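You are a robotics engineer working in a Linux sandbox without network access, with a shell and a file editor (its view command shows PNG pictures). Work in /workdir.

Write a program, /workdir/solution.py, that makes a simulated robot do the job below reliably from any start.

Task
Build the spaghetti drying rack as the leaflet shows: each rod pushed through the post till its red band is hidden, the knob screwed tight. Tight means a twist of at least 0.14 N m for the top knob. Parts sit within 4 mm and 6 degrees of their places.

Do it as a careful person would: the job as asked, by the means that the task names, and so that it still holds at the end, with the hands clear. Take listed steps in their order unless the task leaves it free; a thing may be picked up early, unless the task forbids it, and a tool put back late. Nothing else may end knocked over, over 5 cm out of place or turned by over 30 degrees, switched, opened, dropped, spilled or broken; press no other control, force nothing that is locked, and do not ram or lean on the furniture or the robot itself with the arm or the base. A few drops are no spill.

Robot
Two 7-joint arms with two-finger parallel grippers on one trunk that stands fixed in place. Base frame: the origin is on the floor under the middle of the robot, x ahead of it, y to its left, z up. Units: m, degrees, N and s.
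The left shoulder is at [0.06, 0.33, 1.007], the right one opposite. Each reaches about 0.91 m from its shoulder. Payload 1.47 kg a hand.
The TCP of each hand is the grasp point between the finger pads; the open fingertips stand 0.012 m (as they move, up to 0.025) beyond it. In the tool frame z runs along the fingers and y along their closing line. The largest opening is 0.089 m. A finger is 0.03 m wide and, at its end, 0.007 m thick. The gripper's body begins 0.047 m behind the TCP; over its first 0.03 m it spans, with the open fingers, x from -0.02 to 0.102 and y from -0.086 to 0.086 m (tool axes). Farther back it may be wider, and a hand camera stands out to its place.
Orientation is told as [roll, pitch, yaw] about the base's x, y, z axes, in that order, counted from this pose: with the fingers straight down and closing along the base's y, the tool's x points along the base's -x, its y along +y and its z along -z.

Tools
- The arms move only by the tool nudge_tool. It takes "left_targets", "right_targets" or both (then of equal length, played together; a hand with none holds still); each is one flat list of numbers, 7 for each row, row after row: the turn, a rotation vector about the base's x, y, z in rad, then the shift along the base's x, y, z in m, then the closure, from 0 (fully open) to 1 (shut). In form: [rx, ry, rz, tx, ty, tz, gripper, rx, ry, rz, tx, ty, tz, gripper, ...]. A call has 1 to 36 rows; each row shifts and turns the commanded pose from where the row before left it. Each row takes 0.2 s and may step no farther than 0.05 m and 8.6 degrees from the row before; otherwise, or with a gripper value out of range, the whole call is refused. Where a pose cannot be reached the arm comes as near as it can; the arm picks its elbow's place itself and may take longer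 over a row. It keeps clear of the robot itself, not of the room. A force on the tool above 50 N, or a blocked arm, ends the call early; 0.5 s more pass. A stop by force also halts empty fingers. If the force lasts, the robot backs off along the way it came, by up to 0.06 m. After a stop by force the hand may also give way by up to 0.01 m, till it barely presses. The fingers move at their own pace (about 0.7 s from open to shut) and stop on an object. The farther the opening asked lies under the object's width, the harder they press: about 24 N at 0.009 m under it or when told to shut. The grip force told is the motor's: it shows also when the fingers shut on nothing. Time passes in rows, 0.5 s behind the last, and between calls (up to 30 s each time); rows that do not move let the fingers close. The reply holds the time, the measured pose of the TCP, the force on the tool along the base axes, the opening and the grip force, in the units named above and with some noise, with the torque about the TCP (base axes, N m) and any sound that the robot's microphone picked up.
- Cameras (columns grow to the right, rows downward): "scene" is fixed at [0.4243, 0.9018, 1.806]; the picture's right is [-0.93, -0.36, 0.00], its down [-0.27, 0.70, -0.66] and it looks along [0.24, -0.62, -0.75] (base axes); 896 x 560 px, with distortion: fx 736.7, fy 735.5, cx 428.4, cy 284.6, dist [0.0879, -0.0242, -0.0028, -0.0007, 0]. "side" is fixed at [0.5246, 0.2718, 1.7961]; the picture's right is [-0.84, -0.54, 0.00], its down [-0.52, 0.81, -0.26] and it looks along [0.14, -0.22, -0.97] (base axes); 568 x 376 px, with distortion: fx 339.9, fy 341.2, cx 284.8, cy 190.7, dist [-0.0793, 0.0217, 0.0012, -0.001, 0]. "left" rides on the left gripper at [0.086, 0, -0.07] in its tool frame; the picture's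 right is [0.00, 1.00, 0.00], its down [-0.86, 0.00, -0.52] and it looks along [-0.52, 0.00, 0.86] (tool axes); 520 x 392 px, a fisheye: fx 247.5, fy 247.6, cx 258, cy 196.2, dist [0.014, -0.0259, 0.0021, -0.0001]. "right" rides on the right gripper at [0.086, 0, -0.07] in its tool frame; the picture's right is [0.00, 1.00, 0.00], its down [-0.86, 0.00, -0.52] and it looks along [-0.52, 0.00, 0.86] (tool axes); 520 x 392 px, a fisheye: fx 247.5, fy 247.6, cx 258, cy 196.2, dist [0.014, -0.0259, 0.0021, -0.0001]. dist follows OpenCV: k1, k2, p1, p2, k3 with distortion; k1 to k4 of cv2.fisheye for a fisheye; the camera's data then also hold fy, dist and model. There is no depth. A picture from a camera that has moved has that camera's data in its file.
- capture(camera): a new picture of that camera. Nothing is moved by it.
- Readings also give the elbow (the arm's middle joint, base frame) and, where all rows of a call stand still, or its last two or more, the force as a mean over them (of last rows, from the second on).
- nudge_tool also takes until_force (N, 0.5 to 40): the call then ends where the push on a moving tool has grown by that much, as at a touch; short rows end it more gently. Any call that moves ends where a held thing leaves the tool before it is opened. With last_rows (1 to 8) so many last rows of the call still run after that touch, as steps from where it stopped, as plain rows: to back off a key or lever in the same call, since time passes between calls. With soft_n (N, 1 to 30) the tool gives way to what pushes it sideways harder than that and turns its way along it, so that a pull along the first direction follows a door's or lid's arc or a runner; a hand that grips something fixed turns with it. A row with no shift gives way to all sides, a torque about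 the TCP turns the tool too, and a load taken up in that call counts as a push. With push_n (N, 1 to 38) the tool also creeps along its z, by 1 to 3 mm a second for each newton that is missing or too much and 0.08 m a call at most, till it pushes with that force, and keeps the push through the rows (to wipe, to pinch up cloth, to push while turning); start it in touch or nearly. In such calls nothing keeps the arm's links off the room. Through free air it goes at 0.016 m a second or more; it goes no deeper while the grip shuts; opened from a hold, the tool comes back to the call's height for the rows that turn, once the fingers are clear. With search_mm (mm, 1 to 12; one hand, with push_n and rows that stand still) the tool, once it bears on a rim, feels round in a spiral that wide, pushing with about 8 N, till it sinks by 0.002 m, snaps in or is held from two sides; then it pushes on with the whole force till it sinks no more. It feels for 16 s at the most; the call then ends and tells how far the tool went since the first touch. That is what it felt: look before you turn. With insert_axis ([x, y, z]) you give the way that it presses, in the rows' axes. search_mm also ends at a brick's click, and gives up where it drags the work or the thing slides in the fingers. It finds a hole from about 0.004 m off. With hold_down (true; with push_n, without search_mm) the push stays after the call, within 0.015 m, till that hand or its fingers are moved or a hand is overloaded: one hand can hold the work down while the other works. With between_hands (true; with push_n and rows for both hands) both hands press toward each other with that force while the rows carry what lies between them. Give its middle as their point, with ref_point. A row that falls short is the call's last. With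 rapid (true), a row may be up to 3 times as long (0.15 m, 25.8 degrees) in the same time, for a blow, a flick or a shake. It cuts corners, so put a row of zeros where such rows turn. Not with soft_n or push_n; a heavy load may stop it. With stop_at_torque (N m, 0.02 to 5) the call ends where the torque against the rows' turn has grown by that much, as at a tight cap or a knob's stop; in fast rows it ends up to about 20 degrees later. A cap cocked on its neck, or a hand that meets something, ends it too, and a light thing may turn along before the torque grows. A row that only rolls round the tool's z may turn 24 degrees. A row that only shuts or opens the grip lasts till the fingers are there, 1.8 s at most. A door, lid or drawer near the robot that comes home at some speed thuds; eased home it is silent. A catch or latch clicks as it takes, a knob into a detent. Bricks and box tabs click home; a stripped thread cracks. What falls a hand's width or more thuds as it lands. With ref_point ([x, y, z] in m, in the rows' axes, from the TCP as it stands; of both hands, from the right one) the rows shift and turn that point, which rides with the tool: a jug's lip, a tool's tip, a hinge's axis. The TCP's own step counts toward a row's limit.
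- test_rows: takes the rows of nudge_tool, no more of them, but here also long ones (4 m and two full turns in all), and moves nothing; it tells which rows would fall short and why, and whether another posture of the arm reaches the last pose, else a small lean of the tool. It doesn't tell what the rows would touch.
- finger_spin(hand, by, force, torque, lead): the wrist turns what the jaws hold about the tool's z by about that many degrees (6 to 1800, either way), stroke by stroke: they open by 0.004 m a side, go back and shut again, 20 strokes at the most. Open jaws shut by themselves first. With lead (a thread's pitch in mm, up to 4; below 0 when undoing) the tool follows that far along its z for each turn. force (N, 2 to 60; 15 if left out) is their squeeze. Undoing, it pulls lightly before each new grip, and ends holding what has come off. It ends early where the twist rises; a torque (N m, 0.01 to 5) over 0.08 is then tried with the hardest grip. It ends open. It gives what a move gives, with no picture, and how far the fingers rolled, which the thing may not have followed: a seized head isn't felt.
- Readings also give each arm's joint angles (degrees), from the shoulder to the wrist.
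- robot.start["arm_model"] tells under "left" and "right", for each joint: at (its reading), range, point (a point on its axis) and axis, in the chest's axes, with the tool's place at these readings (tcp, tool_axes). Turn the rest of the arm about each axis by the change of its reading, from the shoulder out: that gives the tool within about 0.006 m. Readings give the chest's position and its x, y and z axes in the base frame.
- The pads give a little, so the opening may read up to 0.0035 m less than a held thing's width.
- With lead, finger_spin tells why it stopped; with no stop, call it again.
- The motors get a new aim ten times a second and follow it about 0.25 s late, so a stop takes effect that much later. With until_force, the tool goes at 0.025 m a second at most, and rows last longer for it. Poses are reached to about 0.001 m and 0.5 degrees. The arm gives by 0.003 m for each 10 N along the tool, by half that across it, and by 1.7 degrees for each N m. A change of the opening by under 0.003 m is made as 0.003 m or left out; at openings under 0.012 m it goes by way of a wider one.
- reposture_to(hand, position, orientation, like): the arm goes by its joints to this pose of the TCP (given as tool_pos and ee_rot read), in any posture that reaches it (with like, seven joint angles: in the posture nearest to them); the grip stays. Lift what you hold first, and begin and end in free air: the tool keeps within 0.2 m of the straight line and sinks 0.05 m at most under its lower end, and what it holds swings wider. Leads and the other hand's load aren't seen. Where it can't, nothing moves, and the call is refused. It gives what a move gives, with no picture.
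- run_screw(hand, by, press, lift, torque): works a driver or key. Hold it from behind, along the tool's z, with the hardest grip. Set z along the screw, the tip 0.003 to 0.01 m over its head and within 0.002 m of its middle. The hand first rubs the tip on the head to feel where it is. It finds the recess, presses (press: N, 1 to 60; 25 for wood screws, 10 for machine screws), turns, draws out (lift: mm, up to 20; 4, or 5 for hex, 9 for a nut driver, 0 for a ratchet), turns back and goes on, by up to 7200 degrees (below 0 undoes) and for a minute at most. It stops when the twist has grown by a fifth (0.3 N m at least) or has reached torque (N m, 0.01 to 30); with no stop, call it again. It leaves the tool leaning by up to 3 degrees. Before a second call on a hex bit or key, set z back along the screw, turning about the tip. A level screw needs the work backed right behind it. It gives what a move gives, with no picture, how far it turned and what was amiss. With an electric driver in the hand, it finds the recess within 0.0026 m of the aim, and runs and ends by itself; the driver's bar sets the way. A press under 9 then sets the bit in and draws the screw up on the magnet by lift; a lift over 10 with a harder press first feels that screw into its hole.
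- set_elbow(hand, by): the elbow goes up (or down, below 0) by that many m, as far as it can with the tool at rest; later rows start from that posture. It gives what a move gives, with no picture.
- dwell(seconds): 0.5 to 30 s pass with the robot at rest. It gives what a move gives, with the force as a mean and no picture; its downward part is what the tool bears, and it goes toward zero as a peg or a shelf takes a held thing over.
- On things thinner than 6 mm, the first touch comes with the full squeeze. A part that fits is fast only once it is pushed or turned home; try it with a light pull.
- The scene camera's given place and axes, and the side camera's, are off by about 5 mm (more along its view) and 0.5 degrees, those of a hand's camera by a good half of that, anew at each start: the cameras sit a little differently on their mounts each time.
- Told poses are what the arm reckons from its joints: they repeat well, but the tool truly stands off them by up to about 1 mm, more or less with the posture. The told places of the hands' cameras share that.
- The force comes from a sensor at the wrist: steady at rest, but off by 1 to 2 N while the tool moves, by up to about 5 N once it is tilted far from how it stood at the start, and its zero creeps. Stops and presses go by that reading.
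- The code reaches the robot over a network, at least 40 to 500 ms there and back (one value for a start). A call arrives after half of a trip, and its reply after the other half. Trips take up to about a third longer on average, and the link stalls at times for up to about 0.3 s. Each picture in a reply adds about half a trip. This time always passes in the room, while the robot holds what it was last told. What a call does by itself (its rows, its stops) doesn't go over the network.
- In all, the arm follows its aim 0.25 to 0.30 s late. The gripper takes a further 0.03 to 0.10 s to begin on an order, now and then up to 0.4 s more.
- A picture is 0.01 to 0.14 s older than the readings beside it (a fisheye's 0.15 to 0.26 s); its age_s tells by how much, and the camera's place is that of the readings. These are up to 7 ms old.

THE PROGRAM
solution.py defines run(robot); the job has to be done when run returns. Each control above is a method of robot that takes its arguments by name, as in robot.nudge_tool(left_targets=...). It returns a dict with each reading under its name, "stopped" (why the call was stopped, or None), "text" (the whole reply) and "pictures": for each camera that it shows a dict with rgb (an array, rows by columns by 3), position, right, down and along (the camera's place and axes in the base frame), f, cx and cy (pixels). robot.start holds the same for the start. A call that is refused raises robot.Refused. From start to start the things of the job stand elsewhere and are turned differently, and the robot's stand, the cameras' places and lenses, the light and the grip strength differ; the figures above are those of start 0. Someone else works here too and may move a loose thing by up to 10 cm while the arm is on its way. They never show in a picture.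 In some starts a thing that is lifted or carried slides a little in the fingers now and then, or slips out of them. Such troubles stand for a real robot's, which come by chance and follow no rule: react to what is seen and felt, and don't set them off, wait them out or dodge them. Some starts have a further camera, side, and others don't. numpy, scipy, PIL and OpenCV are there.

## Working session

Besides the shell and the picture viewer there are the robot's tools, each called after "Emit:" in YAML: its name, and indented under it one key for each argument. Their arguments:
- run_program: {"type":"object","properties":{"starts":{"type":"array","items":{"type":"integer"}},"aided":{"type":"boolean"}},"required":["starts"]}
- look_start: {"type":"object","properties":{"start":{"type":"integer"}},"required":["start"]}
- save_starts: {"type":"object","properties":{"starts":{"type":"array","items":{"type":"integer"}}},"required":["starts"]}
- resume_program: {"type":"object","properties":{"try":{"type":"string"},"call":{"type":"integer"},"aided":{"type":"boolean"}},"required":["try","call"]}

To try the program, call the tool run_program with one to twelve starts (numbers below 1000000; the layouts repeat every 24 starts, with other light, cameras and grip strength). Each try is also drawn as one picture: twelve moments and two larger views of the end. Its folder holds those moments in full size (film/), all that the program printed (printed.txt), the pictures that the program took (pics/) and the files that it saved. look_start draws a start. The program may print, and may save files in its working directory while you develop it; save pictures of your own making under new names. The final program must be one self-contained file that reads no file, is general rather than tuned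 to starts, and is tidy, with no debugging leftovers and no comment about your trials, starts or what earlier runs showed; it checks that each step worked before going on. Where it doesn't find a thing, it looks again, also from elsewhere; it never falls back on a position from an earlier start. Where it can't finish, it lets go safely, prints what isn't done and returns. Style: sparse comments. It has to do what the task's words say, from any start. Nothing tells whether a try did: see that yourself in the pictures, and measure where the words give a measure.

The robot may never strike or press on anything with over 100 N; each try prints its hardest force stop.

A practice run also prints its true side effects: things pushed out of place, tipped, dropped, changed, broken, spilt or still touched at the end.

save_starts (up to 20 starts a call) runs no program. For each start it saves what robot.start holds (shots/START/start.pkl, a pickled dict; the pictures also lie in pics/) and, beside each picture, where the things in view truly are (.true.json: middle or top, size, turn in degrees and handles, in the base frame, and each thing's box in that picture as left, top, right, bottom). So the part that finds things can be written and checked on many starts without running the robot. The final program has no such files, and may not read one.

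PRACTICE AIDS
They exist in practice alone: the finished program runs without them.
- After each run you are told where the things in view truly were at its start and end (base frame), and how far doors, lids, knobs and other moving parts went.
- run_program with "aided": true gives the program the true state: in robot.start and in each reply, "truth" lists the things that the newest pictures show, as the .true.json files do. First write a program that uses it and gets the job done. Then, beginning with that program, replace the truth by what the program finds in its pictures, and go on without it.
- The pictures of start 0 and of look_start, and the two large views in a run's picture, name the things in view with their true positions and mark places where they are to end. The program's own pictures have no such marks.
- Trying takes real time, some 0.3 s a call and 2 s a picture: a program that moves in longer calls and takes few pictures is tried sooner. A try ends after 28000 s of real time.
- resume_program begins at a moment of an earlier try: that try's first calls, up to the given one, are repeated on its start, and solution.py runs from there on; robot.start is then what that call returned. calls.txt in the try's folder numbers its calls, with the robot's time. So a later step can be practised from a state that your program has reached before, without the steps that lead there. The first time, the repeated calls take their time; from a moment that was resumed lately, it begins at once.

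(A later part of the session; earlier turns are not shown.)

```bash
cd /workdir && sed -n 1,60p src/g_job.py && sed -n 400,660p src/g_job.py
```

```text
# ---------------------------------------------------------------- the job

BUILD_YAW, ROD_HEADING, POST_LAG, POST_PLAY, KNOB_GRIP, TIGHT = 45, 80, 8, 1.5, 0.04, 0.14
ROD_GRASPS = (0.07, 58), (0.056, 60), (0.045, 62), (0.09, 58), (0.1, 45)
ALONG_ROD = 0, -0.05, 0.05, -0.1, 0.1, -0.12, 0.12
NEARBY = 0.003 * np.mgrid[-10:11, -10:11, 0:1].reshape(3, -1).T
TIPPING, FOOT_HEADING, FROM_EDGE = (-27, 63), 50, (0.13, 0.1, 0.075, 0.045)
ABOVE = (0, 25), (-45, 22), (45, 22), (-20, 12), (20, 35), (-80, 25)
FLANKS = ((15, 68), (25, 68), (35, 68)), ((95, 68), (85, 68), (75, 68))
RINGS = (0.0011, 0), (0.0022, 0), (0.0018, 45)
SEARCH = np.array([0 * EX] * 2 + [radius * bearing(start + a) for radius, start in RINGS for a in (0, 180, 90, 270)])
SEATED_POST, STANDING_FOOT = give(2, (1, 1, 3)), give((3, 3, 0.3), (0.1, 0.1, 3))


def facing(place, held, heading):
    """The tool pose that brings a round part to its place with the camera towards heading."""
    tool = place @ inv(held)
    return turn(place[:3, 2], heading - azimuth(tool[:3, 0]), place[:3, 3]) @ tool


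def foot_grasps(foot, offsets=(0.045, 0.07, 0.09)):
    grasps = [(turn(EZ, flip) @ hand_at((-offset, 0, FOOT_H - 0.002), 0, tilt), offset * 400 + tilt)
              for offset in offsets for tilt in (0, 25, 45) for flip in (0, 180)]
    grasps.sort(key=lambda g: g[1] + 0.05 * abs(azimuth((foot.pose @ g[0])[:3, 0])))
    return [grasp for grasp, _ in grasps]


def knob_hold(middle, heading, tilt):
    return hand_at(middle, heading, tilt, 0.0184) @ shift(x=0.003)


def axis_grasp(body, height, sense, tilt, depth):
    """A grasp across a lying round part, in the part's frame."""
    point = apply(body.pose, (0, 0, height))
    slope = np.degrees(np.arcsin(sense * body.axis[2]))
    return inv(body.pose) @ hand_at(point, azimuth(sense * body.axis), tilt + slope, depth)


def corner_depth(tilt, under):
    """The depth of a tilted grasp at which the fingers' lowest corner is that far under the point taken."""
    return 0.025 + (0.015 * np.sin(np.radians(tilt)) - under) / np.cos(np.radians(tilt))


class Job(Workshop):
    def __init__(self, robot):
        super().__init__(robot)
        self.base = self.post = self.knob = None
        self.tight, self.checks_due, self.tries = False, 0, Counter()
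        self.lift = self.lead = 0.0
        self.mishaps = Failed, robot.Refused, ValueError

    def part(self, kind):
        if not self.parts(kind):
            raise Failed(f'the {kind.name} is not in sight')
        return self.parts(kind)[0]

    def add(self, body):
        if body in self.loose:
            degrees = np.clip(need, -20 - swing, 20 - swing)
            if abs(self.spin_rack(degrees, self.lift)) < abs(degrees) / 2 - POST_LAG:
                self.lift = 0.005
        raise Failed('the rack does not turn')

    def hole(self, k):
        """Hole k, facing away from the right hand: its mouth as seen, its line from the feet, which show it better."""
        pose = self.post.pose @ hole_frame(k)
        pose = pose if pose[:3, 2] @ bearing(ROD_HEADING) > 0 else pose @ turn(EY, 180)
        return pose @ turn(EY, self.lead - self.seen_lead(), -POST_R * EZ)

    def steady_post(self):
        """Brings the left hand back to where it held the post, since it gives way when the other one is stopped."""
        held, self.aim[LEFT] = self.aim[LEFT], self.tool(LEFT)
        if norm((held - self.aim[LEFT])[:3, 3]) > 0.003:
            self.move(LEFT, held, speed=0.03)
        self.aim[LEFT] = held

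    def rod_grasps(self, rod):
        """Grasps from behind by which the right hand can take a loose rod and push it into the next hole."""
        if rod.axis @ bearing(20) < 0:
            rod.pose = rod.pose @ turn(EY, 180)
        hole, under = self.hole(self.post.shape.filled), np.clip(rod.at[2] - self.table - 0.0025, 0.003, 0.008)
        for offset, tilt in ROD_GRASPS:
            grasp = axis_grasp(rod, -offset, 1, tilt, corner_depth(tilt, under))
            if (self.can_take(RIGHT, rod, grasp, 0.02) and self.reaches(RIGHT, hole @ grasp)
                    and self.clearance(RIGHT, hole @ grasp, 0.02) > 0.002):
                yield grasp

    def rod_grasp(self, rod):
        return next(self.rod_grasps(rod), None)

    def push_rod(self):
        k, rods = self.post.shape.filled, self.parts(Rod)
        if not rods:
            raise Failed('no loose rod is in sight')
        self.turn_rack(lambda: self.hole(k)[:3, 2])
        for rod in sorted(rods, key=lambda rod: -rod.at[1]):
            if self.rod_grasp(rod) is not None:
                self.take(RIGHT, rod, self.rod_grasps(rod), 0.02)
                self.steady_post()
                return self.thread_rod(rod)
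        self.free_rod(sorted(rods, key=lambda rod: 0.05 * rod.at[0] - rod.at[2]))

    def free_rod(self, rods):
        """Lays one of the rods out anew, since none can be taken from behind."""
        for rod in rods:
            grasps = [axis_grasp(rod, offset, sense, tilt, corner_depth(tilt, 0.0035))
                      for offset, tilt, sense in product(ALONG_ROD, (0, 30, 50), (1, -1))]
            if any(self.can_take(hand, rod, grasp, 0.019) for grasp in grasps for hand in HANDS):
                return self.bring(rod, grasps, 0.019, RIGHT, self.rod_grasp)
        if not any(self.shove(rod) for rod in rods[::-1] if len(rods) > 1):
            self.draw_near(rods[0])
        raise Failed('the fingers had no room at the rods')

    def shove(self, rod):
        """Pushes a rod on lengthwise with the shut fingers, which frees an end of the one beside it."""
        for side in (0, 0.003, -0.003):
            grasp = axis_grasp(rod, -ROD_L / 2 - 0.022, 1, 0, tip_reach(0) - 0.001) @ shift(y=side)
            poses = [frame(way * rod.axis) @ rod.pose @ grasp for way in (0, 0.025, 0.05)]
            if min(self.clearance(RIGHT, pose, 0.001, [rod]) for pose in poses) > 0.001 and self.reaches(RIGHT, *poses):
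                self.make_way(RIGHT)
                if self.reach_down(RIGHT, rod, grasp, 0.0):
                    self.feel(RIGHT, 0.052 * rod.axis, 5, step=0.005)
                    self.go(RIGHT, frame(0.04 * EZ - 0.005 * rod.axis) @ self.aim[RIGHT], speed=0.08)
                    self.lose(rod)
                    return True
        return False

    def sight_rod(self, rod, reach):
        view = self.look(RIGHT)
        self.check_hold(rod, [view])
        self.fit_rack([view], reach)

    def raise_rod(self, onward):
        """Lifts the rod with the wrist bent down, since an arm whose wrist has flipped falls short of the top holes."""
        side = np.clip(self.aim[RIGHT][1, 3], -0.31, -0.15)
        ups = [hand_at((x, side, self.table + 0.33), 0, tilt) for x, tilt in ((0.58, 45), (0.58, 35), (0.52, 35))]
        for up in ups:
            if (self.clearance(RIGHT, up) > 0.015 and self.is_free(RIGHT, [self.aim[RIGHT], up], 0.006)
                    and self.can_follow(RIGHT, [up] + (onward if up is not ups[-1] else []))):
                return self.go(RIGHT, up)

    def present_rod(self, short_by):
        """Takes the held rod to its hole, in a posture from which the arm can push it home."""
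        k, before = self.post.shape.filled, ROD_L / 2 + POST_R + 0.03
        if k >= RODS - 3:
            self.raise_rod([short_by(before), short_by(0)])
        try:
            self.travel(RIGHT, short_by(before))
            if self.can_follow(RIGHT, [short_by(0.005)]):
                return
        except Failed:
            if self.stopped:
                raise
        self.rest(LEFT)
        self.go_home(RIGHT)
        self.turn_rack(lambda: self.hole(k)[:3, 2])
        self.travel(RIGHT, short_by(before))

    def thread_rod(self, rod):
        """Brings a held rod's tip into the lowest empty hole, and slides it on from there."""
        k, entry = self.post.shape.filled, ROD_L / 2 + POST_R

        def short_by(distance, offset=0.0):
            return self.hole(k) @ frame(offset - distance * EZ) @ inv(rod.pose)

        self.present_rod(short_by)
        self.sight_rod(rod, 4)
        for offset in 1.8 * SEARCH[:6]:
            self.go(RIGHT, short_by(entry + 0.006), speed=0.06)
            self.sight_rod(rod, 2)
            way, start = self.hole(k)[:3, 2], short_by(entry + 0.004, offset)
            self.go(RIGHT, start, speed=0.04)
            self.home_in(RIGHT, start, apply(rod.pose, (0, 0, ROD_L / 2)), within=0.0006, free=way)
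            idle = self.force(RIGHT)
            self.feel(RIGHT, way * 0.016, 4, step=0.002)
            if (self.tool(RIGHT) - start)[:3, 3] @ way > 0.011 and self.slide_rod(rod, idle):
                return self.leave_rod(rod)
            inside = (self.tool(RIGHT) - start)[:3, 3] @ way
            self.go(RIGHT, frame(-way * (inside + 0.01)) @ self.tool(RIGHT), speed=0.05)
            self.steady_post()
            self.fit_rack([self.look(hand) for hand in HANDS], reach=5)
        raise Failed('the rod does not go into its hole')

    def slide_rod(self, rod, idle):
        """Slides a held rod along its hole until the band is in the post; idle is the force read in free air."""
        k = self.post.shape.filled
        way = self.hole(k)[:3, 2]

        def left():
            return (self.hole(k) - rod.world(self.tools()))[:3, 3] @ way

        def push(short):
            stops = 0
            for _ in range(4):
                if abs(left() - short) < (0.004 if short else 0.0006) or short and stops >= (1 if left() > 0.1 else 2):
                    break
                stops += self.feel(RIGHT, way * (left() - short), 12, step=0.005)
                if self.width(RIGHT) < 0.006:
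                    raise Failed('the rod slipped out')
                if 'out of reach' in self.text:
                    break
                across = np.cross(way, np.cross(self.force(RIGHT) - idle, way))
                if norm(across) > 2:
                    self.move(RIGHT, frame(unit(across) * min(0.0003 * norm(across), 0.0015)) @ self.aim[RIGHT])
            return stops

        push(0.016)
        if left() > 0.05:
            return False
        try:
            self.sight_rod(rod, 2)
        finally:
            self.checks_due = 2 if push(0) else 0
            self.let_go(rod)
        return True

    def leave_rod(self, rod):
        """Takes the right hand off a rod that is in the post, and looks whether red shows."""
        rods = self.post.shape.rods
        way = self.hole(len(rods))[:3, 2]
        self.loose.remove(rod)
        self.post.shape = Post(rods + [0.0], seated=True)
        due, self.checks_due = self.checks_due, 2
        self.go(RIGHT, frame(-0.03 * way + 0.04 * EZ) @ self.aim[RIGHT], speed=0.08)
        self.steady_post()
        views = [self.look(hand) for hand in HANDS]
        self.fit_rack(views)
        off = band_offset(views, self.post.pose @ hole_frame(len(rods)), [Body(Post(rods, True), self.post.pose)])
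        self.post.shape = Post(rods + [off], seated=True)
        if not off and len(rods) + 1 < RODS:
            self.checks_due = due
        self.go(RIGHT, frame(-0.08 * way) @ self.aim[RIGHT])
        self.go_home(RIGHT)

    def see_rod(self, views):
        """Looks for a rod in the lowest empty hole."""
        hole = self.post.pose @ hole_frame(self.post.shape.filled)
        rod = Body(Rod(), hole @ shift(z=band_offset(views, hole, [self.post])))
        fit(views, [rod], [give((1, 1, 2), (2, 2, 0.1))], self.bodies)
        if rod.score > 0.5:
            self.post.shape = Post(self.post.shape.rods + [apply(inv(hole), rod.at)[2]], seated=True)
            self.loose = [body for body in self.loose if not same_place(body, rod)]
            self.checks_due = 2

    def measure_rods(self):
        """Sees from above how far each rod is off centre."""
        for hand in (RIGHT, LEFT):
            self.rest(hand)
        found = [[] for _ in self.post.shape.rods]
        for view in self.close_views(LEFT, self.post_top() - 0.1 * EZ, 3, depth=0.2, sides=ABOVE):
            self.fit_rack([view], reach=4)
            for k, rod in enumerate(threaded_rods(view, self.post, self.bodies)):
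                found[k] += [apply(inv(self.post.pose @ hole_frame(k)), rod.at)[2]] if rod else []
        self.go_home(LEFT)
        if not all(found):
            raise Failed('not all rods are seen in the post')
        self.post.shape = Post([np.median(offsets) for offsets in found], seated=True)

    def centre_rod(self, k, attempt):
        """Takes a rod that is in the post by one end and slides it to the middle."""
        rods = self.post.shape.rods
        rod = Body(Rod(), self.post.pose @ hole_frame(k) @ shift(z=rods[k]))

        def end_grasp(sense, back=0.0):
            return rod.pose @ axis_grasp(rod, -sense * (ROD_L / 2 - 0.03 + back), sense, 58, corner_depth(58, 0.009))

        def awkward(hand, sense):
            return abs(wrap(azimuth(sense * rod.axis) + 50 * np.sign(HOME[hand][1, 3])))

        ways = [(hand, sense) for hand in HANDS for sense in (1, -1)
                if awkward(hand, sense) < 75 and self.clearance(hand, end_grasp(sense), 0.026) > 0.002
                and self.reaches(hand, end_grasp(sense), end_grasp(sense, 0.06))]
        if not ways:
            raise Failed(f'rod {k + 1} is out of reach')
        hand, sense = sorted(ways, key=lambda way: awkward(*way))[attempt % len(ways)]
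        by_right = [way for way in ways if way[0] == RIGHT]
        if by_right and abs(rods[k]) > 0.008 and not attempt and not self.knob:
            hand, sense = by_right[0]
            self.hold_post(azimuth(self.hole(len(rods) - 1)[:3, 2]))
        self.grip(hand, 0.026)
        self.travel(hand, end_grasp(sense, 0.06))
        view = self.look(hand)
        self.fit_rack([view], reach=4)
        rod.pose = self.post.pose @ hole_frame(k) @ shift(z=rods[k])
        seen = threaded_rods(view, self.post, self.bodies)[k]
        if seen:
            rod.pose = seen.pose @ shift(z=apply(inv(seen.pose), rod.at)[2])
        way = sense * rod.axis
        self.go(hand, end_grasp(sense, 0.04), speed=0.06)
        if self.feel(hand, 0.04 * way, 3) or not Rod.grips[0] < self.grip(hand) < Rod.grips[1]:
            raise Failed(f'the fingers missed rod {k + 1}')
        goal = self.tool(hand)[:3, 3] - rods[k] * rod.axis
        self.push_to(hand, lambda: way * ((goal - self.tool(hand)[:3, 3]) @ way))
        self.grip(hand, 0.026)
        self.post.shape = Post(rods[:k] + [0.0] + rods[k + 1:], seated=True)
        self.go(hand, frame(-0.06 * way) @ self.aim[hand], speed=0.06)
        self.free_hand(hand)
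        self.make_way(hand)

    def centre_rods(self):
        self.checks_due -= 1
        for attempt, slack in enumerate((0.0022, 0.0025, 0.003, 0.003)):
            self.measure_rods()
            crooked = [k for k, off in enumerate(self.post.shape.rods) if abs(off) > slack]
            if not crooked:
                self.checks_due = 0
                return
            for k in crooked if attempt < 3 else ():
                self.centre_rod(k, attempt // 2 + 1 - self.checks_due)
        raise Failed('a rod stays off centre')

    def side_view(self):
        """The right hand's pose with its camera level with the post's top."""
        return hand_at(self.post_top() - 0.25 * bearing(ROD_HEADING), ROD_HEADING, 100) @ shift(-0.086, 0, 0.07)

    def way_to_stud(self, knob):
        """The way from the held knob's mouth to the stud's tip, seen from above and from the side."""
        views = [self.look(hand) for hand in HANDS]
        self.check_hold(knob, views)
```

```bash
cd /workdir && cat src/f_work.py
```

```text
# ---------------------------------------------------------------- looking round, picking and placing

HOME = {LEFT: hand_at((0.47, 0.33, 1.07), -10, 42), RIGHT: hand_at((0.47, -0.30, 1.07), 10, 42)}
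SIDES = (0, 55), (-55, 15), (55, 15), (-35, 50), (35, 50), (0, 10), (-70, 55), (70, 55)
ALOFT, BOARD_H, LOW, SLOW = 1.27, 0.03, 0.011, 0.08
LATTICE = np.mgrid[-1:1:3j, -1:1:5j, -1:1:9j].reshape(3, -1).T
SWEEP = np.hypot(FOOT_L, FOOT_W) / 2
HELD, SLID = give((1.5, 1, 1.5), (0.7, 3, 0.7)), give((8, 2, 8), (2, 15, 2))


def other_hand(hand):
    return RIGHT if hand == LEFT else LEFT


def between(a, b):
    """Poses on the straight way from a to b."""
    step = step_between(a, b)
    n = int(max(norm(step[:3]) / 0.015, norm(step[3:]) / 0.08)) + 1
    return [stepped(a, step * i / n) for i in range(1, n + 1)]


def at_height(pose, z):
    return frame((*pose[:2, 3], max(z, pose[2, 3])), pose[:3, :3])


def tilt_of(pose):
    return np.degrees(np.arctan2(pose[2, 0], -pose[2, 2]))


def rolls(body, pose):
    """Whether it is the knob, on its side: from a drop of a few centimetres it would skid off the table."""
    return isinstance(body.shape, Knob) and abs(pose[2, 2]) < 0.7


def resting_give(body):
    """How far a fit may move a loose part."""
    if isinstance(body.shape, Knob):
        return give(4, 0.1) if abs(body.axis[2]) > 0.7 else give(3, (8, 8, 0.1))
    if isinstance(body.shape, Post):
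        return give(3, (1, 2, 8))
    return give(3, (1, 2, 0.1)) if isinstance(body.shape, Rod) else give(3, (0.3, 1, 3))


class Workshop(Arms):
    """Knows where the parts are, and moves them without touching others."""

    def __init__(self, robot):
        super().__init__(robot)
        self.loose, self.built, self.lost, self.came_from = [], [], [], {}
        self.table, self.table_edge, self.bare, self.site = 0.0, 0.0, None, None

    @property
    def bodies(self):
        return self.built + self.loose

    def parts(self, kind):
        return [body for body in self.loose if isinstance(body.shape, kind)]

    def gaps(self, hand, pose, width=None, ignore=()):
        """The room that the hand and its load would have at that pose to each solid, the table first."""
        tools, other = {**self.tools(), hand: pose}, other_hand(hand)
        moving = placed(pose, gripper_solids(width or self.width(hand)) + [HAND_CAMERA])
        moving += solids_of([b for b in self.bodies if b.hand == hand], tools)
        fixed = [box((0.7, 0, self.table - 0.5), (1, 1, 0.5))]
        fixed += placed(tools[other], gripper_solids(self.width(other)) + [HAND_CAMERA])
        return gaps(moving, fixed + solids_of([b for b in self.bodies if b.hand != hand and b not in ignore], tools))

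    def clearance(self, hand, pose, width=None, ignore=()):
        return self.gaps(hand, pose, width, ignore).min()

    def fits(self, hand, pose, width, ignore=()):
        """Whether the hand is clear at that pose, also of the boards and whatever else lies on the table."""
        solids = placed(pose, gripper_solids(width)[:2] + [HAND_CAMERA])
        points = np.vstack([apply(at, LATTICE * half) for at, half in solids])
        low = points[(points[:, 2] < self.table + BOARD_H) & (points[:, 0] > self.table_edge + 0.012)]
        cells = np.clip(np.round((low - GRID[0, 0])[:, :2] / CELL).astype(int), 0, np.array(self.bare.shape) - 1)
        return self.bare[tuple(cells.T)].all() and self.clearance(hand, pose, width, ignore) > 0.0015

    def reaches(self, hand, *poses):
        return all(self.chains[hand].reaches(pose) for pose in poses)

    def routes(self, hand, start, goal):
        yield [goal]
        top, outward = max(start[2, 3], goal[2, 3]), np.sign(HOME[hand][1, 3]) * EY
        inward = [frame(0.15 * unit((self.chains[hand].shoulder - end[:3, 3]) * (1, 1, 0))) for end in (start, goal)]
        for z in (top, top + 0.04, top + 0.1, top + 0.2):
            over = [at_height(start, z), at_height(goal, z)]
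            yield over + [goal]
            yield [shift(z=0.05) @ stepped(over[0], step_between(*over) / 3) @ turn(EY, -23), goal]
            for aside in (frame(-0.12 * EX), frame(0.15 * outward - 0.05 * EX)):
                yield [over[0], aside @ stepped(over[0], step_between(*over) / 2), over[1], goal]
            for aside in (frame(0.07 * outward), frame(-0.07 * EX)):
                yield [aside @ start, aside @ over[0], over[1], goal]
                yield [over[0], aside @ over[1], aside @ goal, goal]
                yield [aside @ start, aside @ over[0], aside @ over[1], aside @ goal, goal]
            yield [shift(z=0.03) @ start, inward[0] @ over[0], over[1], goal]
            yield [over[0], inward[1] @ over[1], shift(z=0.03) @ goal, goal]
        yield [at_height(start, top), HOME[hand], at_height(goal, top), goal]

    def is_free(self, hand, poses, room, floor=0.0):
        """Whether the hand keeps that much room on the straight ways through the poses, or what it has at the ends."""
        first, last = (self.gaps(hand, pose) for pose in (poses[0], poses[-1]))
        least = np.minimum(room + floor * (np.arange(len(first)) == 0), np.minimum(first, np.maximum(last, 0)) - 0.002)
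        return all((self.gaps(hand, pose) >= least).all() for a, b in zip(poses, poses[1:]) for pose in between(a, b))

    def find_route(self, hand, goal):
        """The first route that is free and within the arm's reach."""
        start = self.aim[hand]
        routes = [[b for a, b in zip([start] + route, route) if norm(step_between(a, b)) > 1e-6] or [goal]
                  for route in self.routes(hand, start, goal)]
        for room in (0.015, 0.006, 0.002):
            for i, route in enumerate(routes):
                if route and self.is_free(hand, [start] + route, room, floor=0.02):
                    if self.can_follow(hand, route):
                        return route
                    routes[i] = None
        raise Failed(f'no free way for the {hand} hand')

    def travel(self, hand, goal, speed=SPEED):
        """Goes to the goal, and by another route from where a joint comes to its end."""
        for retries in (2, 1, 0):
            route = self.find_route(hand, goal)
            try:
                return self.go(hand, *route, speed=speed)
            except Failed:
                if self.stopped or not retries:
                    raise

    def approach(self, hand, goal):
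        """Takes an empty hand to the goal, by way of its lookout if the arm's posture calls for that."""
        if self.strained(hand):
            self.go_home(hand)
        try:
            self.travel(hand, goal)
        except Failed:
            self.go_home(hand)
            self.relax(hand)
            self.travel(hand, goal)

    def withdraw(self, hand):
        """Backs an empty hand away from what is between its fingers."""
        now = self.aim[hand]
        ways = [now @ shift(z=-0.06), shift(z=0.06) @ now, shift(z=0.03) @ now @ shift(z=-0.05), shift(z=0.22) @ now]
        ways.sort(key=lambda way: -round(min(0.004, *(self.clearance(hand, p) for p in between(now, way))), 3))
        for way in ways:
            if self.clearance(hand, way) > 0.01 and self.is_free(hand, [now, way], 0) and self.can_follow(hand, [way]):
                self.feel(hand, (way - now)[:3, 3], 8, step=0.005)
                return

    def go_home(self, hand):
        """Takes the hand to its lookout, with the joints away from their ends."""
        roll = self.joints(hand)[6] * self.chains[hand].roll_sense
        unwound = self.aim[hand] @ turn(EZ, -0.8 * roll)
        if abs(roll) > 140 and min(self.clearance(hand, pose) for pose in between(self.aim[hand], unwound)) > 0.01:
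            self.move(hand, unwound)
        try:
            self.travel(hand, HOME[hand])
        except Failed:
            return self.relax(hand)
        if self.strained(hand):
            self.relax(hand)

    def relax(self, hand):
        """Changes the arm's posture high above everything, since the hand swings wide on that way."""
        up = at_height(self.aim[hand], ALOFT)
        if self.is_free(hand, [self.aim[hand], up], 0.008):
            self.move(hand, up)
        if self.tool(hand)[2, 3] > ALOFT - 0.05:
            self.repose(hand, at_height(HOME[hand], ALOFT))
        self.travel(hand, HOME[hand])

    def close_views(self, hand, point, count, depth=0.14, sides=SIDES):
        """Pictures of a point from several sides (heading, tilt), as far as the hand gets there."""
        views = []
        for heading, tilt in sides:
            pose = hand_at(point, heading, tilt, depth)
            room = self.gaps(hand, pose)
            if len(views) < count and room.min() > 0.02 and room[0] > 0.04 and self.reaches(hand, pose):
                try:
                    self.travel(hand, pose)
                    views.append(self.look(hand))
                except Failed:
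                    continue
        return views

    def find_loose(self, views, shapes):
        """Adds the rods that lie about and those of the parts named that are not known yet."""
        shapes = [shape for shape in shapes if not self.parts(type(shape))]
        hand_views = [view for view in views if view.camera in HANDS][::-1]
        self.loose += find_rods(hand_views, self.table, self.built, self.parts(Rod))
        self.loose += find_bars(views, self.table, [s for s in shapes if not isinstance(s, Knob)], self.bodies)
        knob = any(isinstance(s, Knob) for s in shapes) and find_knob(views, self.table, self.bodies)
        self.loose += [knob] if knob else []

    def lose(self, body):
        """Forgets a part that is not where it was thought, and notes where to look for it."""
        self.lost.append(apply(body.world(self.tools()), (0, 0, body.shape.middle)))
        self.loose.remove(body)

    def calibrate(self):
        """Finds the parts, and from them how the hands' cameras sit on their mounts; gives the pictures."""
        self.mounts.update({camera: np.zeros(6) for camera in self.mounts})
        for hand in (RIGHT, LEFT):
            if not self.repose(hand, HOME[hand]):
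                self.go_home(hand)
        views, scene = [self.look(hand) for hand in HANDS], self.look('scene')
        self.table, self.loose = part_level(views + [scene]) - FOOT_H, []
        self.find_loose(views, [LowerFoot(), UpperFoot(), Post()])
        for hand in HANDS:
            near = [b.middle for b in self.loose if isinstance(b.shape, Rod) == (hand == RIGHT)]
            if not near:
                raise Failed('the parts are not in sight')
            views += self.close_views(hand, np.minimum(np.mean(near, 0), (0.68, 1, 1)), 3)
            self.go_home(hand)
        for reach in (10, 4):
            fit(views, self.loose, [3 * resting_give(b) for b in self.loose], reach=reach, calibrate=HANDS)
        self.loose = []
        self.find_loose(views, [LowerFoot(), UpperFoot(), Post(), Knob()])
        if not self.loose:
            raise Failed('the parts are not in sight')
        fit(views, self.loose, [resting_give(b) for b in self.loose], reach=3, calibrate=HANDS)
        self.loose = [body for body in self.loose if body.score > 0.42]
        return views, scene

    def first_look(self):
        """Finds the parts, the table's height and where it is bare."""
        for least in (0.78, 0.72, 0.0):
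            views, scene = self.calibrate()
            bars = self.parts((LowerFoot, UpperFoot, Post))
            if sum(body.score for body in bars) >= 3 * least:
                break
        self.table = min((b.middle[2] - b.shape.rests for b in bars), default=self.table)
        for reach in (15, 5):
            fit([scene], self.loose, [give(0.1, 0.01)] * len(self.loose), reach=reach, calibrate=('scene',))
        self.bare = bare_table(views + [scene], self.table)
        for body in self.loose:
            if body.middle[2] - body.shape.rests < self.table + 0.004:
                self.bare |= footprint(body, 0.014)
        self.table_edge = GRID[(self.bare[:, abs(GRID[0, :, 1]) < 0.4].mean(1) > 0.5).argmax(), 0, 0]

    def room(self, ignore=()):
        """For each cell, the distance to the nearest thing on the table, and to the table's front edge."""
        inset = GRID[..., 0] - self.table_edge
        free = self.bare | (inset < 0.012)
        for body in self.bodies:
            if body.hand is None and body not in ignore:
                free = free & ~footprint(body, 0.003)
        return cv2.distanceTransform(free.astype(np.uint8), cv2.DIST_L2, 5) * CELL, inset

    def spots(self, body, radius, near, offsets=((0, 0, 0),), from_edge=0.045):
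        """Places, the nearest first, at which the table is free that far round each of the offsets."""
        room, inset = self.room([body])
        free = (room > radius) & (inset > 0.0)
        if self.built:
            free &= norm((GRID - self.built[0].at)[..., :2], axis=-1) > SWEEP + radius
        fits = inset > from_edge
        for offset in offsets:
            fits &= np.roll(free, -np.round(np.divide(offset[:2], CELL)).astype(int), (0, 1))
        points = GRID[::6, ::6][fits[::6, ::6]] + self.table * EZ
        return sorted(points, key=lambda point: norm(point[:2] - near[:2]))

    def refit(self, views, body):
        """Corrects a loose part's pose from close pictures; the last one has to show it."""
        fit(views, [body], [resting_give(body)], self.bodies, reach=5)
        fit(views[-1:], [body], [give(0.3, 0.1)], self.bodies, reach=1.5)
        if body.score < 0.6:
            self.lose(body)
            raise Failed(f'the {body.shape.name} is not where it was')

    def check_hold(self, body, views=None):
        """Measures how the part sits in the fingers, which may have changed."""
        views = views or [self.look(body.hand)]
        if self.width(body.hand) < 0.006:
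            raise Failed(f'the {body.shape.name} slipped out')
        slid, others = Body(body.shape, body.pose, body.hand), [b for b in self.bodies if b is not body]
        fit(views, [body], [HELD], others, reach=3)
        fit(views, [slid], [SLID], others, reach=12)
        slide(views, slid, along(body.shape.axis, 0.01 if isinstance(body.shape, Knob) else 0.06), others)
        fit(views, [slid], [SLID], others)
        if slid.score > body.score + 0.06:
            body.pose, body.score = slid.pose, slid.score
        if body.score < 0.45:
            raise Failed(f'the {body.shape.name} does not sit well in the fingers')

    def can_take(self, hand, body, grasp, opening):
        poses = [shift(z=height) @ body.pose @ grasp for height in (0, 0.03, 0.07)]
        above = solids_of([b for b in self.loose if b is not body], self.tools())
        buried = gaps(placed(shift(z=0.014) @ body.pose, body.shape.solids), above).min() < -0.002
        clear = not buried and all(self.fits(hand, pose, opening, [body]) for pose in poses)
        return clear and self.reaches(hand, poses[0], poses[-1])

    def reach_down(self, hand, body, grasp, opening):
        """Lowers the open fingers round a loose part; False if they meet something on the way."""
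        self.approach(hand, shift(z=0.075) @ body.pose @ grasp)
        self.grip(hand, opening)
        views = [self.look(hand)]
        self.refit(views, body)
        self.go(hand, shift(z=0.035) @ body.pose @ grasp)
        self.refit(views + [self.look(hand)], body)
        goal = body.pose @ grasp
        self.go(hand, shift(z=0.03) @ goal, speed=0.05)
        for _ in range(2):
            self.feel(hand, (0, 0, (goal - self.aim[hand])[2, 3]), 4)
            if self.tool(hand)[2, 3] < goal[2, 3] + 0.004:
                return True
        self.go(hand, shift(z=0.06) @ goal, speed=0.1)
        return False

    def take(self, hand, body, grasps, opening):
        """Picks a loose part up by the first of the grasps (tool poses in its frame) that the fingers get to."""
        if not any(self.reach_down(hand, body, grasp, opening) for grasp in grasps):
            self.lose(body)
            raise Failed(f'the fingers met something above the {body.shape.name}')
        if not body.shape.grips[0] < self.grip(hand) < body.shape.grips[1]:
            self.grip(hand, opening)
            self.lose(body)
            raise Failed(f'the fingers missed the {body.shape.name}')
        self.came_from[hand], lift = (body.pose, opening), LOW if rolls(body, body.pose) else 0.04
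        body.pose, body.hand = inv(self.tool(hand)) @ body.pose, hand
        self.go(hand, shift(z=lift) @ self.aim[hand], speed=0.1)
        self.check_hold(body)

    def let_go(self, body):
        hand = body.hand
        body.pose, body.hand = body.world(self.tools()), None
        self.grip(hand, self.came_from.pop(hand)[1])

    def ferry(self, knob, place):
        """Carries the knob slowly and on end to its place, and tips it just above the table where there is room."""
        hand, goal = knob.hand, place @ inv(knob.pose)
        angles = np.linspace(0, tilt_of(goal) - tilt_of(self.aim[hand]), 10)

        def has_room(arc):
            return all(self.fits(hand, pose, self.width(hand)) for pose in arc) and self.reaches(hand, arc[0], arc[-1])

        if rolls(knob, knob.world(self.tools())):
            arc = [self.aim[hand] @ turn(EY, a, knob.middle) for a in angles]
            if has_room(arc) and self.can_follow(hand, arc):
                self.go(hand, *arc)
            self.go(hand, shift(z=0.04 - LOW) @ self.aim[hand], speed=SLOW)
        elif rolls(knob, place):
            arc = [shift(z=LOW) @ goal @ turn(EY, -a, knob.middle) for a in angles[::-1]]
            if has_room(arc):
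                self.travel(hand, shift(z=0.04 - LOW) @ arc[0], SLOW)
                if self.can_follow(hand, arc):
                    return self.go(hand, *arc, speed=SLOW)
        self.travel(hand, shift(z=0.04) @ goal, SLOW)

    def put(self, body, place):
        """Sets a held part down and takes the hand away."""
        hand = body.hand
        if isinstance(body.shape, Knob):
            self.ferry(body, place)
        else:
            self.travel(hand, shift(z=0.04) @ place @ inv(body.pose))
        self.check_hold(body)
        self.go(hand, shift(z=0.008) @ place @ inv(body.pose), speed=0.08)
        self.feel(hand, (0, 0, -0.014), 3, step=0.002)
        if self.width(hand) < 0.006:
            raise Failed(f'the {body.shape.name} slipped out')
        self.let_go(body)
        self.go(hand, shift(z=0.07) @ self.aim[hand], speed=0.12)
        body.pose = frame((*body.at[:2], place[2, 3]), place[:3, :3])

    def can_put(self, hand, body, pose, opening):
        return self.fits(hand, pose, opening, [body]) and self.reaches(hand, pose, shift(z=0.07) @ pose)

    def carry(self, body, options, first=LEFT):
        """Moves a loose part by the first of the options (grasp, opening, places) that a hand can manage."""
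        for grasp, opening, places in options:
            for hand in (first, other_hand(first)):
                if self.can_take(hand, body, grasp, opening):
                    for place in places:
                        if self.can_put(hand, body, place @ grasp, opening):
                            self.make_way(hand)
                            self.take(hand, body, [grasp], opening)
                            self.put(body, place)
                            return hand
        self.draw_near(body)
        raise Failed(f'the {body.shape.name} lay out of reach')

    def draw_near(self, body):
        """Hooks the open fingers behind a part and draws it towards the robot."""
        if isinstance(body.shape, Rod) and body.at[2] > self.table + 0.02:
            return
        half = FOOT_W / 2 if body.shape.axis is EX else body.shape.rests
        for hand in sorted(HANDS, key=lambda h: norm(body.middle - self.chains[h].shoulder)):
            radial = unit((body.middle - self.chains[hand].shoulder) * (1, 1, 0))
            across = unit(np.cross(EZ, body.axis))
            across *= np.sign(across @ radial)
            for tilt in (30, 42, 55):
                behind = half + 0.008 + 0.016 * np.tan(np.radians(tilt))
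                corner = body.middle + behind * across - (body.shape.rests - 0.012) * EZ * (body.shape.rests > 0.012)
                hook = hand_at(corner, azimuth(across), tilt, tip_reach(OPEN)) @ shift(x=0.015)
                if (self.clearance(hand, hook, OPEN, ignore=[body]) > 0.002
                        and self.reaches(hand, hook, shift(z=0.05) @ hook)):
                    self.make_way(hand)
                    self.grip(hand, OPEN)
                    self.travel(hand, shift(z=0.05) @ hook)
                    self.refit([self.look(hand)], body)
                    if not self.feel(hand, (0, 0, -0.05), 4):
                        self.feel(hand, -0.11 * across, 8, step=0.005)
                        self.go(hand, frame(0.01 * across) @ self.aim[hand], speed=0.05)
                    return self.go(hand, shift(z=0.06) @ self.aim[hand], speed=0.1)

    def make_way(self, hand):
        self.rest(other_hand(hand))

    def rest(self, hand):
        if norm(step_between(self.aim[hand], HOME[hand])) > 0.01 or self.closure[hand]:
            self.free_hand(hand)

    def free_hand(self, hand):
        """Puts back what the hand holds, or lets go of the rack, and takes the hand to its lookout."""
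        self.aim[hand] = self.tool(hand)
        for body in [b for b in self.loose if b.hand == hand]:
            if self.width(hand) > 0.006:
                self.put_back(body)
            self.lose(body)
        if self.closure[hand] == 1:
            self.grip(hand, max(self.width(hand) + 0.022 * (self.width(hand) > 0.015), 0.02))
        if self.table and self.clearance(hand, self.aim[hand]) < 0.02:
            self.withdraw(hand)
        self.go_home(hand)
        self.grip(hand, OPEN)

    def put_back(self, body):
        hand = body.hand
        try:
            if self.clearance(hand, self.aim[hand]) < 0.02:
                self.go(hand, shift(z=0.035) @ self.aim[hand], speed=0.08)
            self.travel(hand, shift(z=0.04) @ self.came_from[hand][0] @ inv(body.pose))
        except Failed:
            self.aim[hand] = self.tool(hand)
        self.feel(hand, (0, 0, self.table - self.aim[hand][2, 3]), 3, step=0.005)
        self.let_go(body)
```

```bash
cd /workdir && ls runs | tail -8; cat dev/short.sh; grep -n "drying rod" runs/041_start154/log.txt | head; grep -n -i "missed\|bring\|shove" runs/041_start154/log.txt | head -30; sed -n 184,200p src/g_job.py; grep -n "def hand_at" -A8 src/*.py; grep -n "def tip_reach" -A5 src/*.py; grep -n "def gripper_solids" -A16 src/*.py; grep -n "class Rod" -A16 src/b_shapes.py
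```

```text
038_start211
038_start212
039_start145
039_start202
040_start145
040_start202
041_start133
041_start154
#!/bin/sh
# short.sh folder from to [width]
sed -n "$2,$3p" runs/$1/log.txt | sed -e 's/mm \[/ [/g' -e 's/deg / /g' -e 's/  */ /g' -e 's/\[ /[/g' -e 's/ \]/]/g' -e 's/-0\. /0 /g' -e 's/-0\.\]/0]/g' -e 's/0\. /0 /g' -e 's/0\.\]/0]/g' -e 's/, /,/g' -e 's/; the commanded pose is now the measured one//' | cut -c1-${4:-170}
47:   truth [('drying rod', [0.641, -0.232, 0.772], 12.0, 11), ('drying rod', [0.644, -0.245, 0.766], 11.0, 9), ('drying rod', [0.649, -0.273, 0.766], 11.0, 9), ('drying rod', [0.655, -0.302, 0.766], 11.0, 9), ('drying rod', [0.661, -0.332, 0.766], 11.0, 9), ('drying rod', [0.667, -0.359, 0.766], 11.0, 9), ('drying rod', [0.672, -0.387, 0.766], 11.0, 9), ('drying rod', [0.678, -0.417, 0.766], 11.0, 9), ('drying rod', [0.684, -0.444, 0.766], 11.0, 9)]
58:  bring rod [ 0.64  -0.231  0.772] 11
63:Trouble with rod 1: the fingers missed the rod.
72:  bring rod [ 0.647 -0.229  0.773] 12
77:Trouble with rod 1: the fingers missed the rod.
86:  bring rod [ 0.647 -0.23   0.772] 12
91:Trouble with rod 1: the fingers missed the rod.
100:  bring rod [ 0.647 -0.23   0.772] 12
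105:Trouble with rod 1: the fingers missed the rod.
114:  bring rod [ 0.647 -0.229  0.772] 12
119:Trouble with rod 1: the fingers missed the rod.
128:  bring rod [ 0.643 -0.246  0.766] 11
133:Trouble with rod 1: the fingers missed the rod.
142:  bring rod [ 0.646 -0.23   0.772] 12
147:Trouble with rod 1: the fingers missed the rod.
156:  bring rod [ 0.646 -0.23   0.772] 12
161:Trouble with rod 1: the fingers missed the rod.
170:  bring rod [ 0.646 -0.23   0.772] 12
175:Trouble with rod 1: the fingers missed the rod.
184:  bring rod [ 0.647 -0.229  0.772] 12
189:Trouble with rod 1: the fingers missed the rod.
        raise Failed('the knob does not stand upright')

    def bring(self, body, grasps, opening, hand, wanted):
        """Lays a long part down at a place where wanted() finds a grasp on it for that hand."""
        near, places = np.array([0.66, 1.2 * HOME[hand][1, 3]]), []
        for yaw in (0, 30, -30, 60, -60, 90, -90):
            level = turn(np.cross(body.axis, EZ), -np.degrees(np.arcsin(body.axis[2])))
            for spot in self.spots(body, 0.04, near, along(bearing(yaw), 0.12, 0.03))[:3]:
                for way in (0,) if isinstance(body.shape, Post) else (0, 180):
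                    rot = (turn(EZ, yaw + way - azimuth(body.axis)) @ level @ body.pose)[:3, :3]
                    place = frame(spot + body.shape.rests * EZ, rot) @ shift(z=-body.shape.middle)
                    places.append((norm(spot[:2] - near) + abs(yaw) / 400, place))
        places.sort(key=lambda entry: entry[0])
        places = list(islice((place for _, place in places if wanted(Body(body.shape, place)) is not None), 12))
        self.carry(body, [(grasp, opening, places) for grasp in grasps], hand)

    def lay_lower_foot(self):
src/a_geom.py:96:def hand_at(p, heading, tilt=0.0, depth=0.0):
src/a_geom.py-97-    """Tool pose with the camera towards heading, the fingers tilted that way, and p depth beyond the TCP."""
src/a_geom.py-98-    return upright(p, heading) @ turn(EY, -tilt) @ turn(EX, 180) @ shift(z=-depth)
src/a_geom.py-99-
src/a_geom.py-100-
src/a_geom.py-101-def tip_reach(width):
src/a_geom.py-102-    """How far the fingertips stand beyond the TCP."""
src/a_geom.py-103-    return np.sqrt(0.055 ** 2 - (width / 2 - 0.009) ** 2) - 0.030
src/a_geom.py-104-
src/a_geom.py:101:def tip_reach(width):
src/a_geom.py-102-    """How far the fingertips stand beyond the TCP."""
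src/a_geom.py-103-    return np.sqrt(0.055 ** 2 - (width / 2 - 0.009) ** 2) - 0.030
src/a_geom.py-104-
src/a_geom.py-105-
src/a_geom.py-106-def hole_frame(k):
src/b_shapes.py:235:def gripper_solids(width):
src/b_shapes.py-236-    tip, y = tip_reach(width), width / 2
src/b_shapes.py-237-    solids = [box((0, 0, -0.108), (0.03, 0.053, 0.061)), box((0, 0, -0.2), (0.045, 0.045, 0.11))]
src/b_shapes.py-238-    for s in (-1, 1):
src/b_shapes.py-239-        solids += [box((0, s * (y + 0.0035), tip - 0.02), (0.015, 0.0035, 0.02)),
src/b_shapes.py-240-                   box((0, s * (y + 0.005), tip - 0.03), (0.015, 0.005, 0.012)),
src/b_shapes.py-241-                   box((0, s * (y + 0.009), tip - 0.048), (0.015, 0.009, 0.009)),
src/b_shapes.py-242-                   box((0, s * (y + 0.013), tip - 0.064), (0.015, 0.015, 0.011)),
src/b_shapes.py-243-                   box((0, s * (y / 2 + 0.025), tip - 0.085), (0.017, y / 2 + 0.018, 0.012))]
src/b_shapes.py-244-    return solids
src/b_shapes.py-245-
src/b_shapes.py-246-
src/b_shapes.py-247-def gaps(first, second):
src/b_shapes.py-248-    """For each box of the second set, a lower bound on its distance to the first set."""
src/b_shapes.py-249-    if not len(first) or not len(second):
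src/b_shapes.py-250-        return np.full(max(len(second), 1), np.inf)
src/b_shapes.py-251-    a, b = np.broadcast_arrays(np.array([s[0] for s in first])[:, None], np.array([s[0] for s in second]))
157:class Rod:
158-    """Origin in its middle, z along it."""
159-    name, colour, axis, middle = 'rod', WOOD, EZ, 0.0
160-    rests, grips = ROD_R, (0.008, 0.014)
161-    solids = round_bar(ROD_R, 0.002 - ROD_L / 2, ROD_L / 2 - 0.002)
162-
163-    def edges(self, eye):
164-        heights = np.linspace(0.02, ROD_L / 2 - 0.004, 18)
165-        edges = [flanks(ROD_R, np.r_[-heights, heights], eye), flanks(ROD_R, np.linspace(-0.01, 0.01, 4), eye, RED)]
166-        for s in (-1, 1):
167-            points, tangents, radial = circle(ROD_R, s * BAND_L / 2, 24)
168-            edges.append(outline(points, tangents, s * EZ, RED, (unit(eye - points) * radial).sum(1) > 0.3))
169-            edges.append(self.end(s, eye))
170-        return np.vstack(edges)
171-
172-    @staticmethod
173-    def end(s, eye):
```

```bash
cd /workdir && sh dev/short.sh 041_start154 50 78 200; grep -n "ROD_L\b" src/a_geom.py | head -3; grep -n "def grip" -A22 src/e_arm.py; ls runs/041_start154 | head -50 | tr '\n' ' '
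```

```text
 v41 rack 0.97 [0.2 -0.2 -0.1] [0 0 0] err [0,1,-1]; 0.88 [0.4 -0.1 -0.1] [0.1 -0.1 0] err [0,1,-1]; tilt 0.2
 v42 rack 0.98 [0 0 0] [0 0 0] err [1,0,-1]; 0.74 [0.1 0 0] [0 0 -0.4] err [0,0,-2]; tilt 0.8
 spin -56 lift 0.0 -> -32; hand 60
 v43 rack 0.93 [-0.1 0.2 0] [0 0 0] err [1,1,-1]; 0.84 [0.2 0 -0.3] [-0.3 0.7 0.7] err [1,0,-1]; tilt 0.1
 v44 rack 0.94 [0 0 0] [0 0 0] err [1,0,-1]; 0.80 [0 0 0] [0 0 0] err [1,0,-2]; tilt 0.2
 spin -42 lift 0.0 -> -25; hand 74
 v45 rack 0.95 [0 0 0] [0 0 0] err [1,1,-1]; 0.80 [0 0.1 0] [0 0 0] err [1,1,-2]; tilt 0.2
 spin -9 lift 0.0 -> -7; hand 65
 bring rod [0.64 -0.231 0.772] 11
 feel left 60 went 60.2 False F[-0.1 -0.2 0.2]
 v46 refit rod 0.99 [-0.3 -0.6 0.3] [0.2 -0.1 0] err [-1,0,0]
 v47 refit rod 0.98 [-0.4 0 0.2] [0.2 0.1 0] err [0,0,0]
 feel right 30 went 29.8 False F[-0.2 -0.5 0.5]
Trouble with rod 1: the fingers missed the rod.
 feel right 60 went 59.7 False F[-0.1 -0.5 0.1]
 v50 rack 0.95 [-0.3 -0.2 0] [0 0 0] err [0,1,-1]; 0.84 [-0.1 -0.7 -0.1] [0 0 0.6] err [0,0,-1]; tilt 0.2
 band 0
 v52 survey [('fee',0.95,[0,1,-1]),('pos',0.84,[0,0,-1]),('rod',0.79,[-1,0,1]),('kno',0.77,[1,0,0])] rods 9
STEP rod 1 390.0 call 176
 cand ['p[643.3 -245.6 765.7] xaz101.4 z[0.98 0.198 0]','p[646.6 -229.4 772.5] xaz101.9 z[0.979 0.206 -0.005]']
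 v53 rack 0.94 [-0.1 0.1 0] [0 0 -0.1] err [0,1,-1]; 0.85 [0 0.3 0.3] [-0.2 0 -0.8] err [0,1,-1]; tilt 0.1
 v54 rack 0.94 [0.4 -0.3 0] [0 0 0.1] err [1,1,-1]; 0.81 [0.2 -0.1 0] [0.1 0 0.4] err [1,1,-1]; tilt 0.1
 bring rod [0.647 -0.229 0.773] 12
 feel left 60 went 59.6 False F[0.4 -0.3 -0.2]
 v55 refit rod 0.97 [-0.4 -1. 0.8] [-0.1 0 0] err [0,-1,0]
 v56 refit rod 0.96 [-0.1 0.6 -0.4] [0.1 0 0] err [0,-1,0]
 feel right 30 went 29.8 False F[0 -0.8 0.2]
Trouble with rod 1: the fingers missed the rod.
 feel right 60 went 58.8 False F[-0.3 -0.9 0.3]
16:ROD_R, ROD_L, BAND_L = 0.006, 0.26, 0.03
171:    def grip(self, hand, width=0.0):
172-        self.closure[hand] = float(np.clip(1 - width / OPEN, 0, 1))
173-        self.play(hand, [self.aim[hand]])
174-        return self.width(hand)
175-
176-    def repose(self, hand, goal):
177-        """Goes to the goal by the joints, in a posture far from their ends; False if there is no such way."""
178-        angles = Rotation.from_matrix(goal[:3, :3] @ FINGERS_DOWN).as_euler('xyz', degrees=True)
179-        for like in sorted(EASY_POSTURES, key=lambda joints: norm(joints - self.joints(hand))):
180-            try:
181-                self.call('reposture_to', hand=hand, position=goal[:3, 3].tolist(), orientation=angles.tolist(),
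182-                          like=like.tolist())
183-            except self.robot.Refused:
184-                continue
185-            self.aim[hand] = self.tool(hand) if self.stopped else goal
186-            return not self.stopped
187-        return False
calls.txt film film.png log.txt pics printed.txt s1038.pkl s1129.pkl s1220.pkl s124.pkl s167.pkl s255.pkl s390.pkl s479.pkl s571.pkl s665.pkl s70.pkl s762.pkl s855.pkl s946.pkl solution.py v001.pkl v002.pkl v003.pkl v004.pkl v005.pkl v006.pkl v007.pkl v008.pkl v009.pkl v010.pkl v011.pkl v012.pkl v013.pkl v014.pkl v015.pkl v016.pkl v017.pkl v018.pkl v019.pkl v020.pkl v021.pkl v022.pkl v023.pkl v024.pkl v025.pkl v026.pkl v027.pkl v028.pkl v029.pkl 
```

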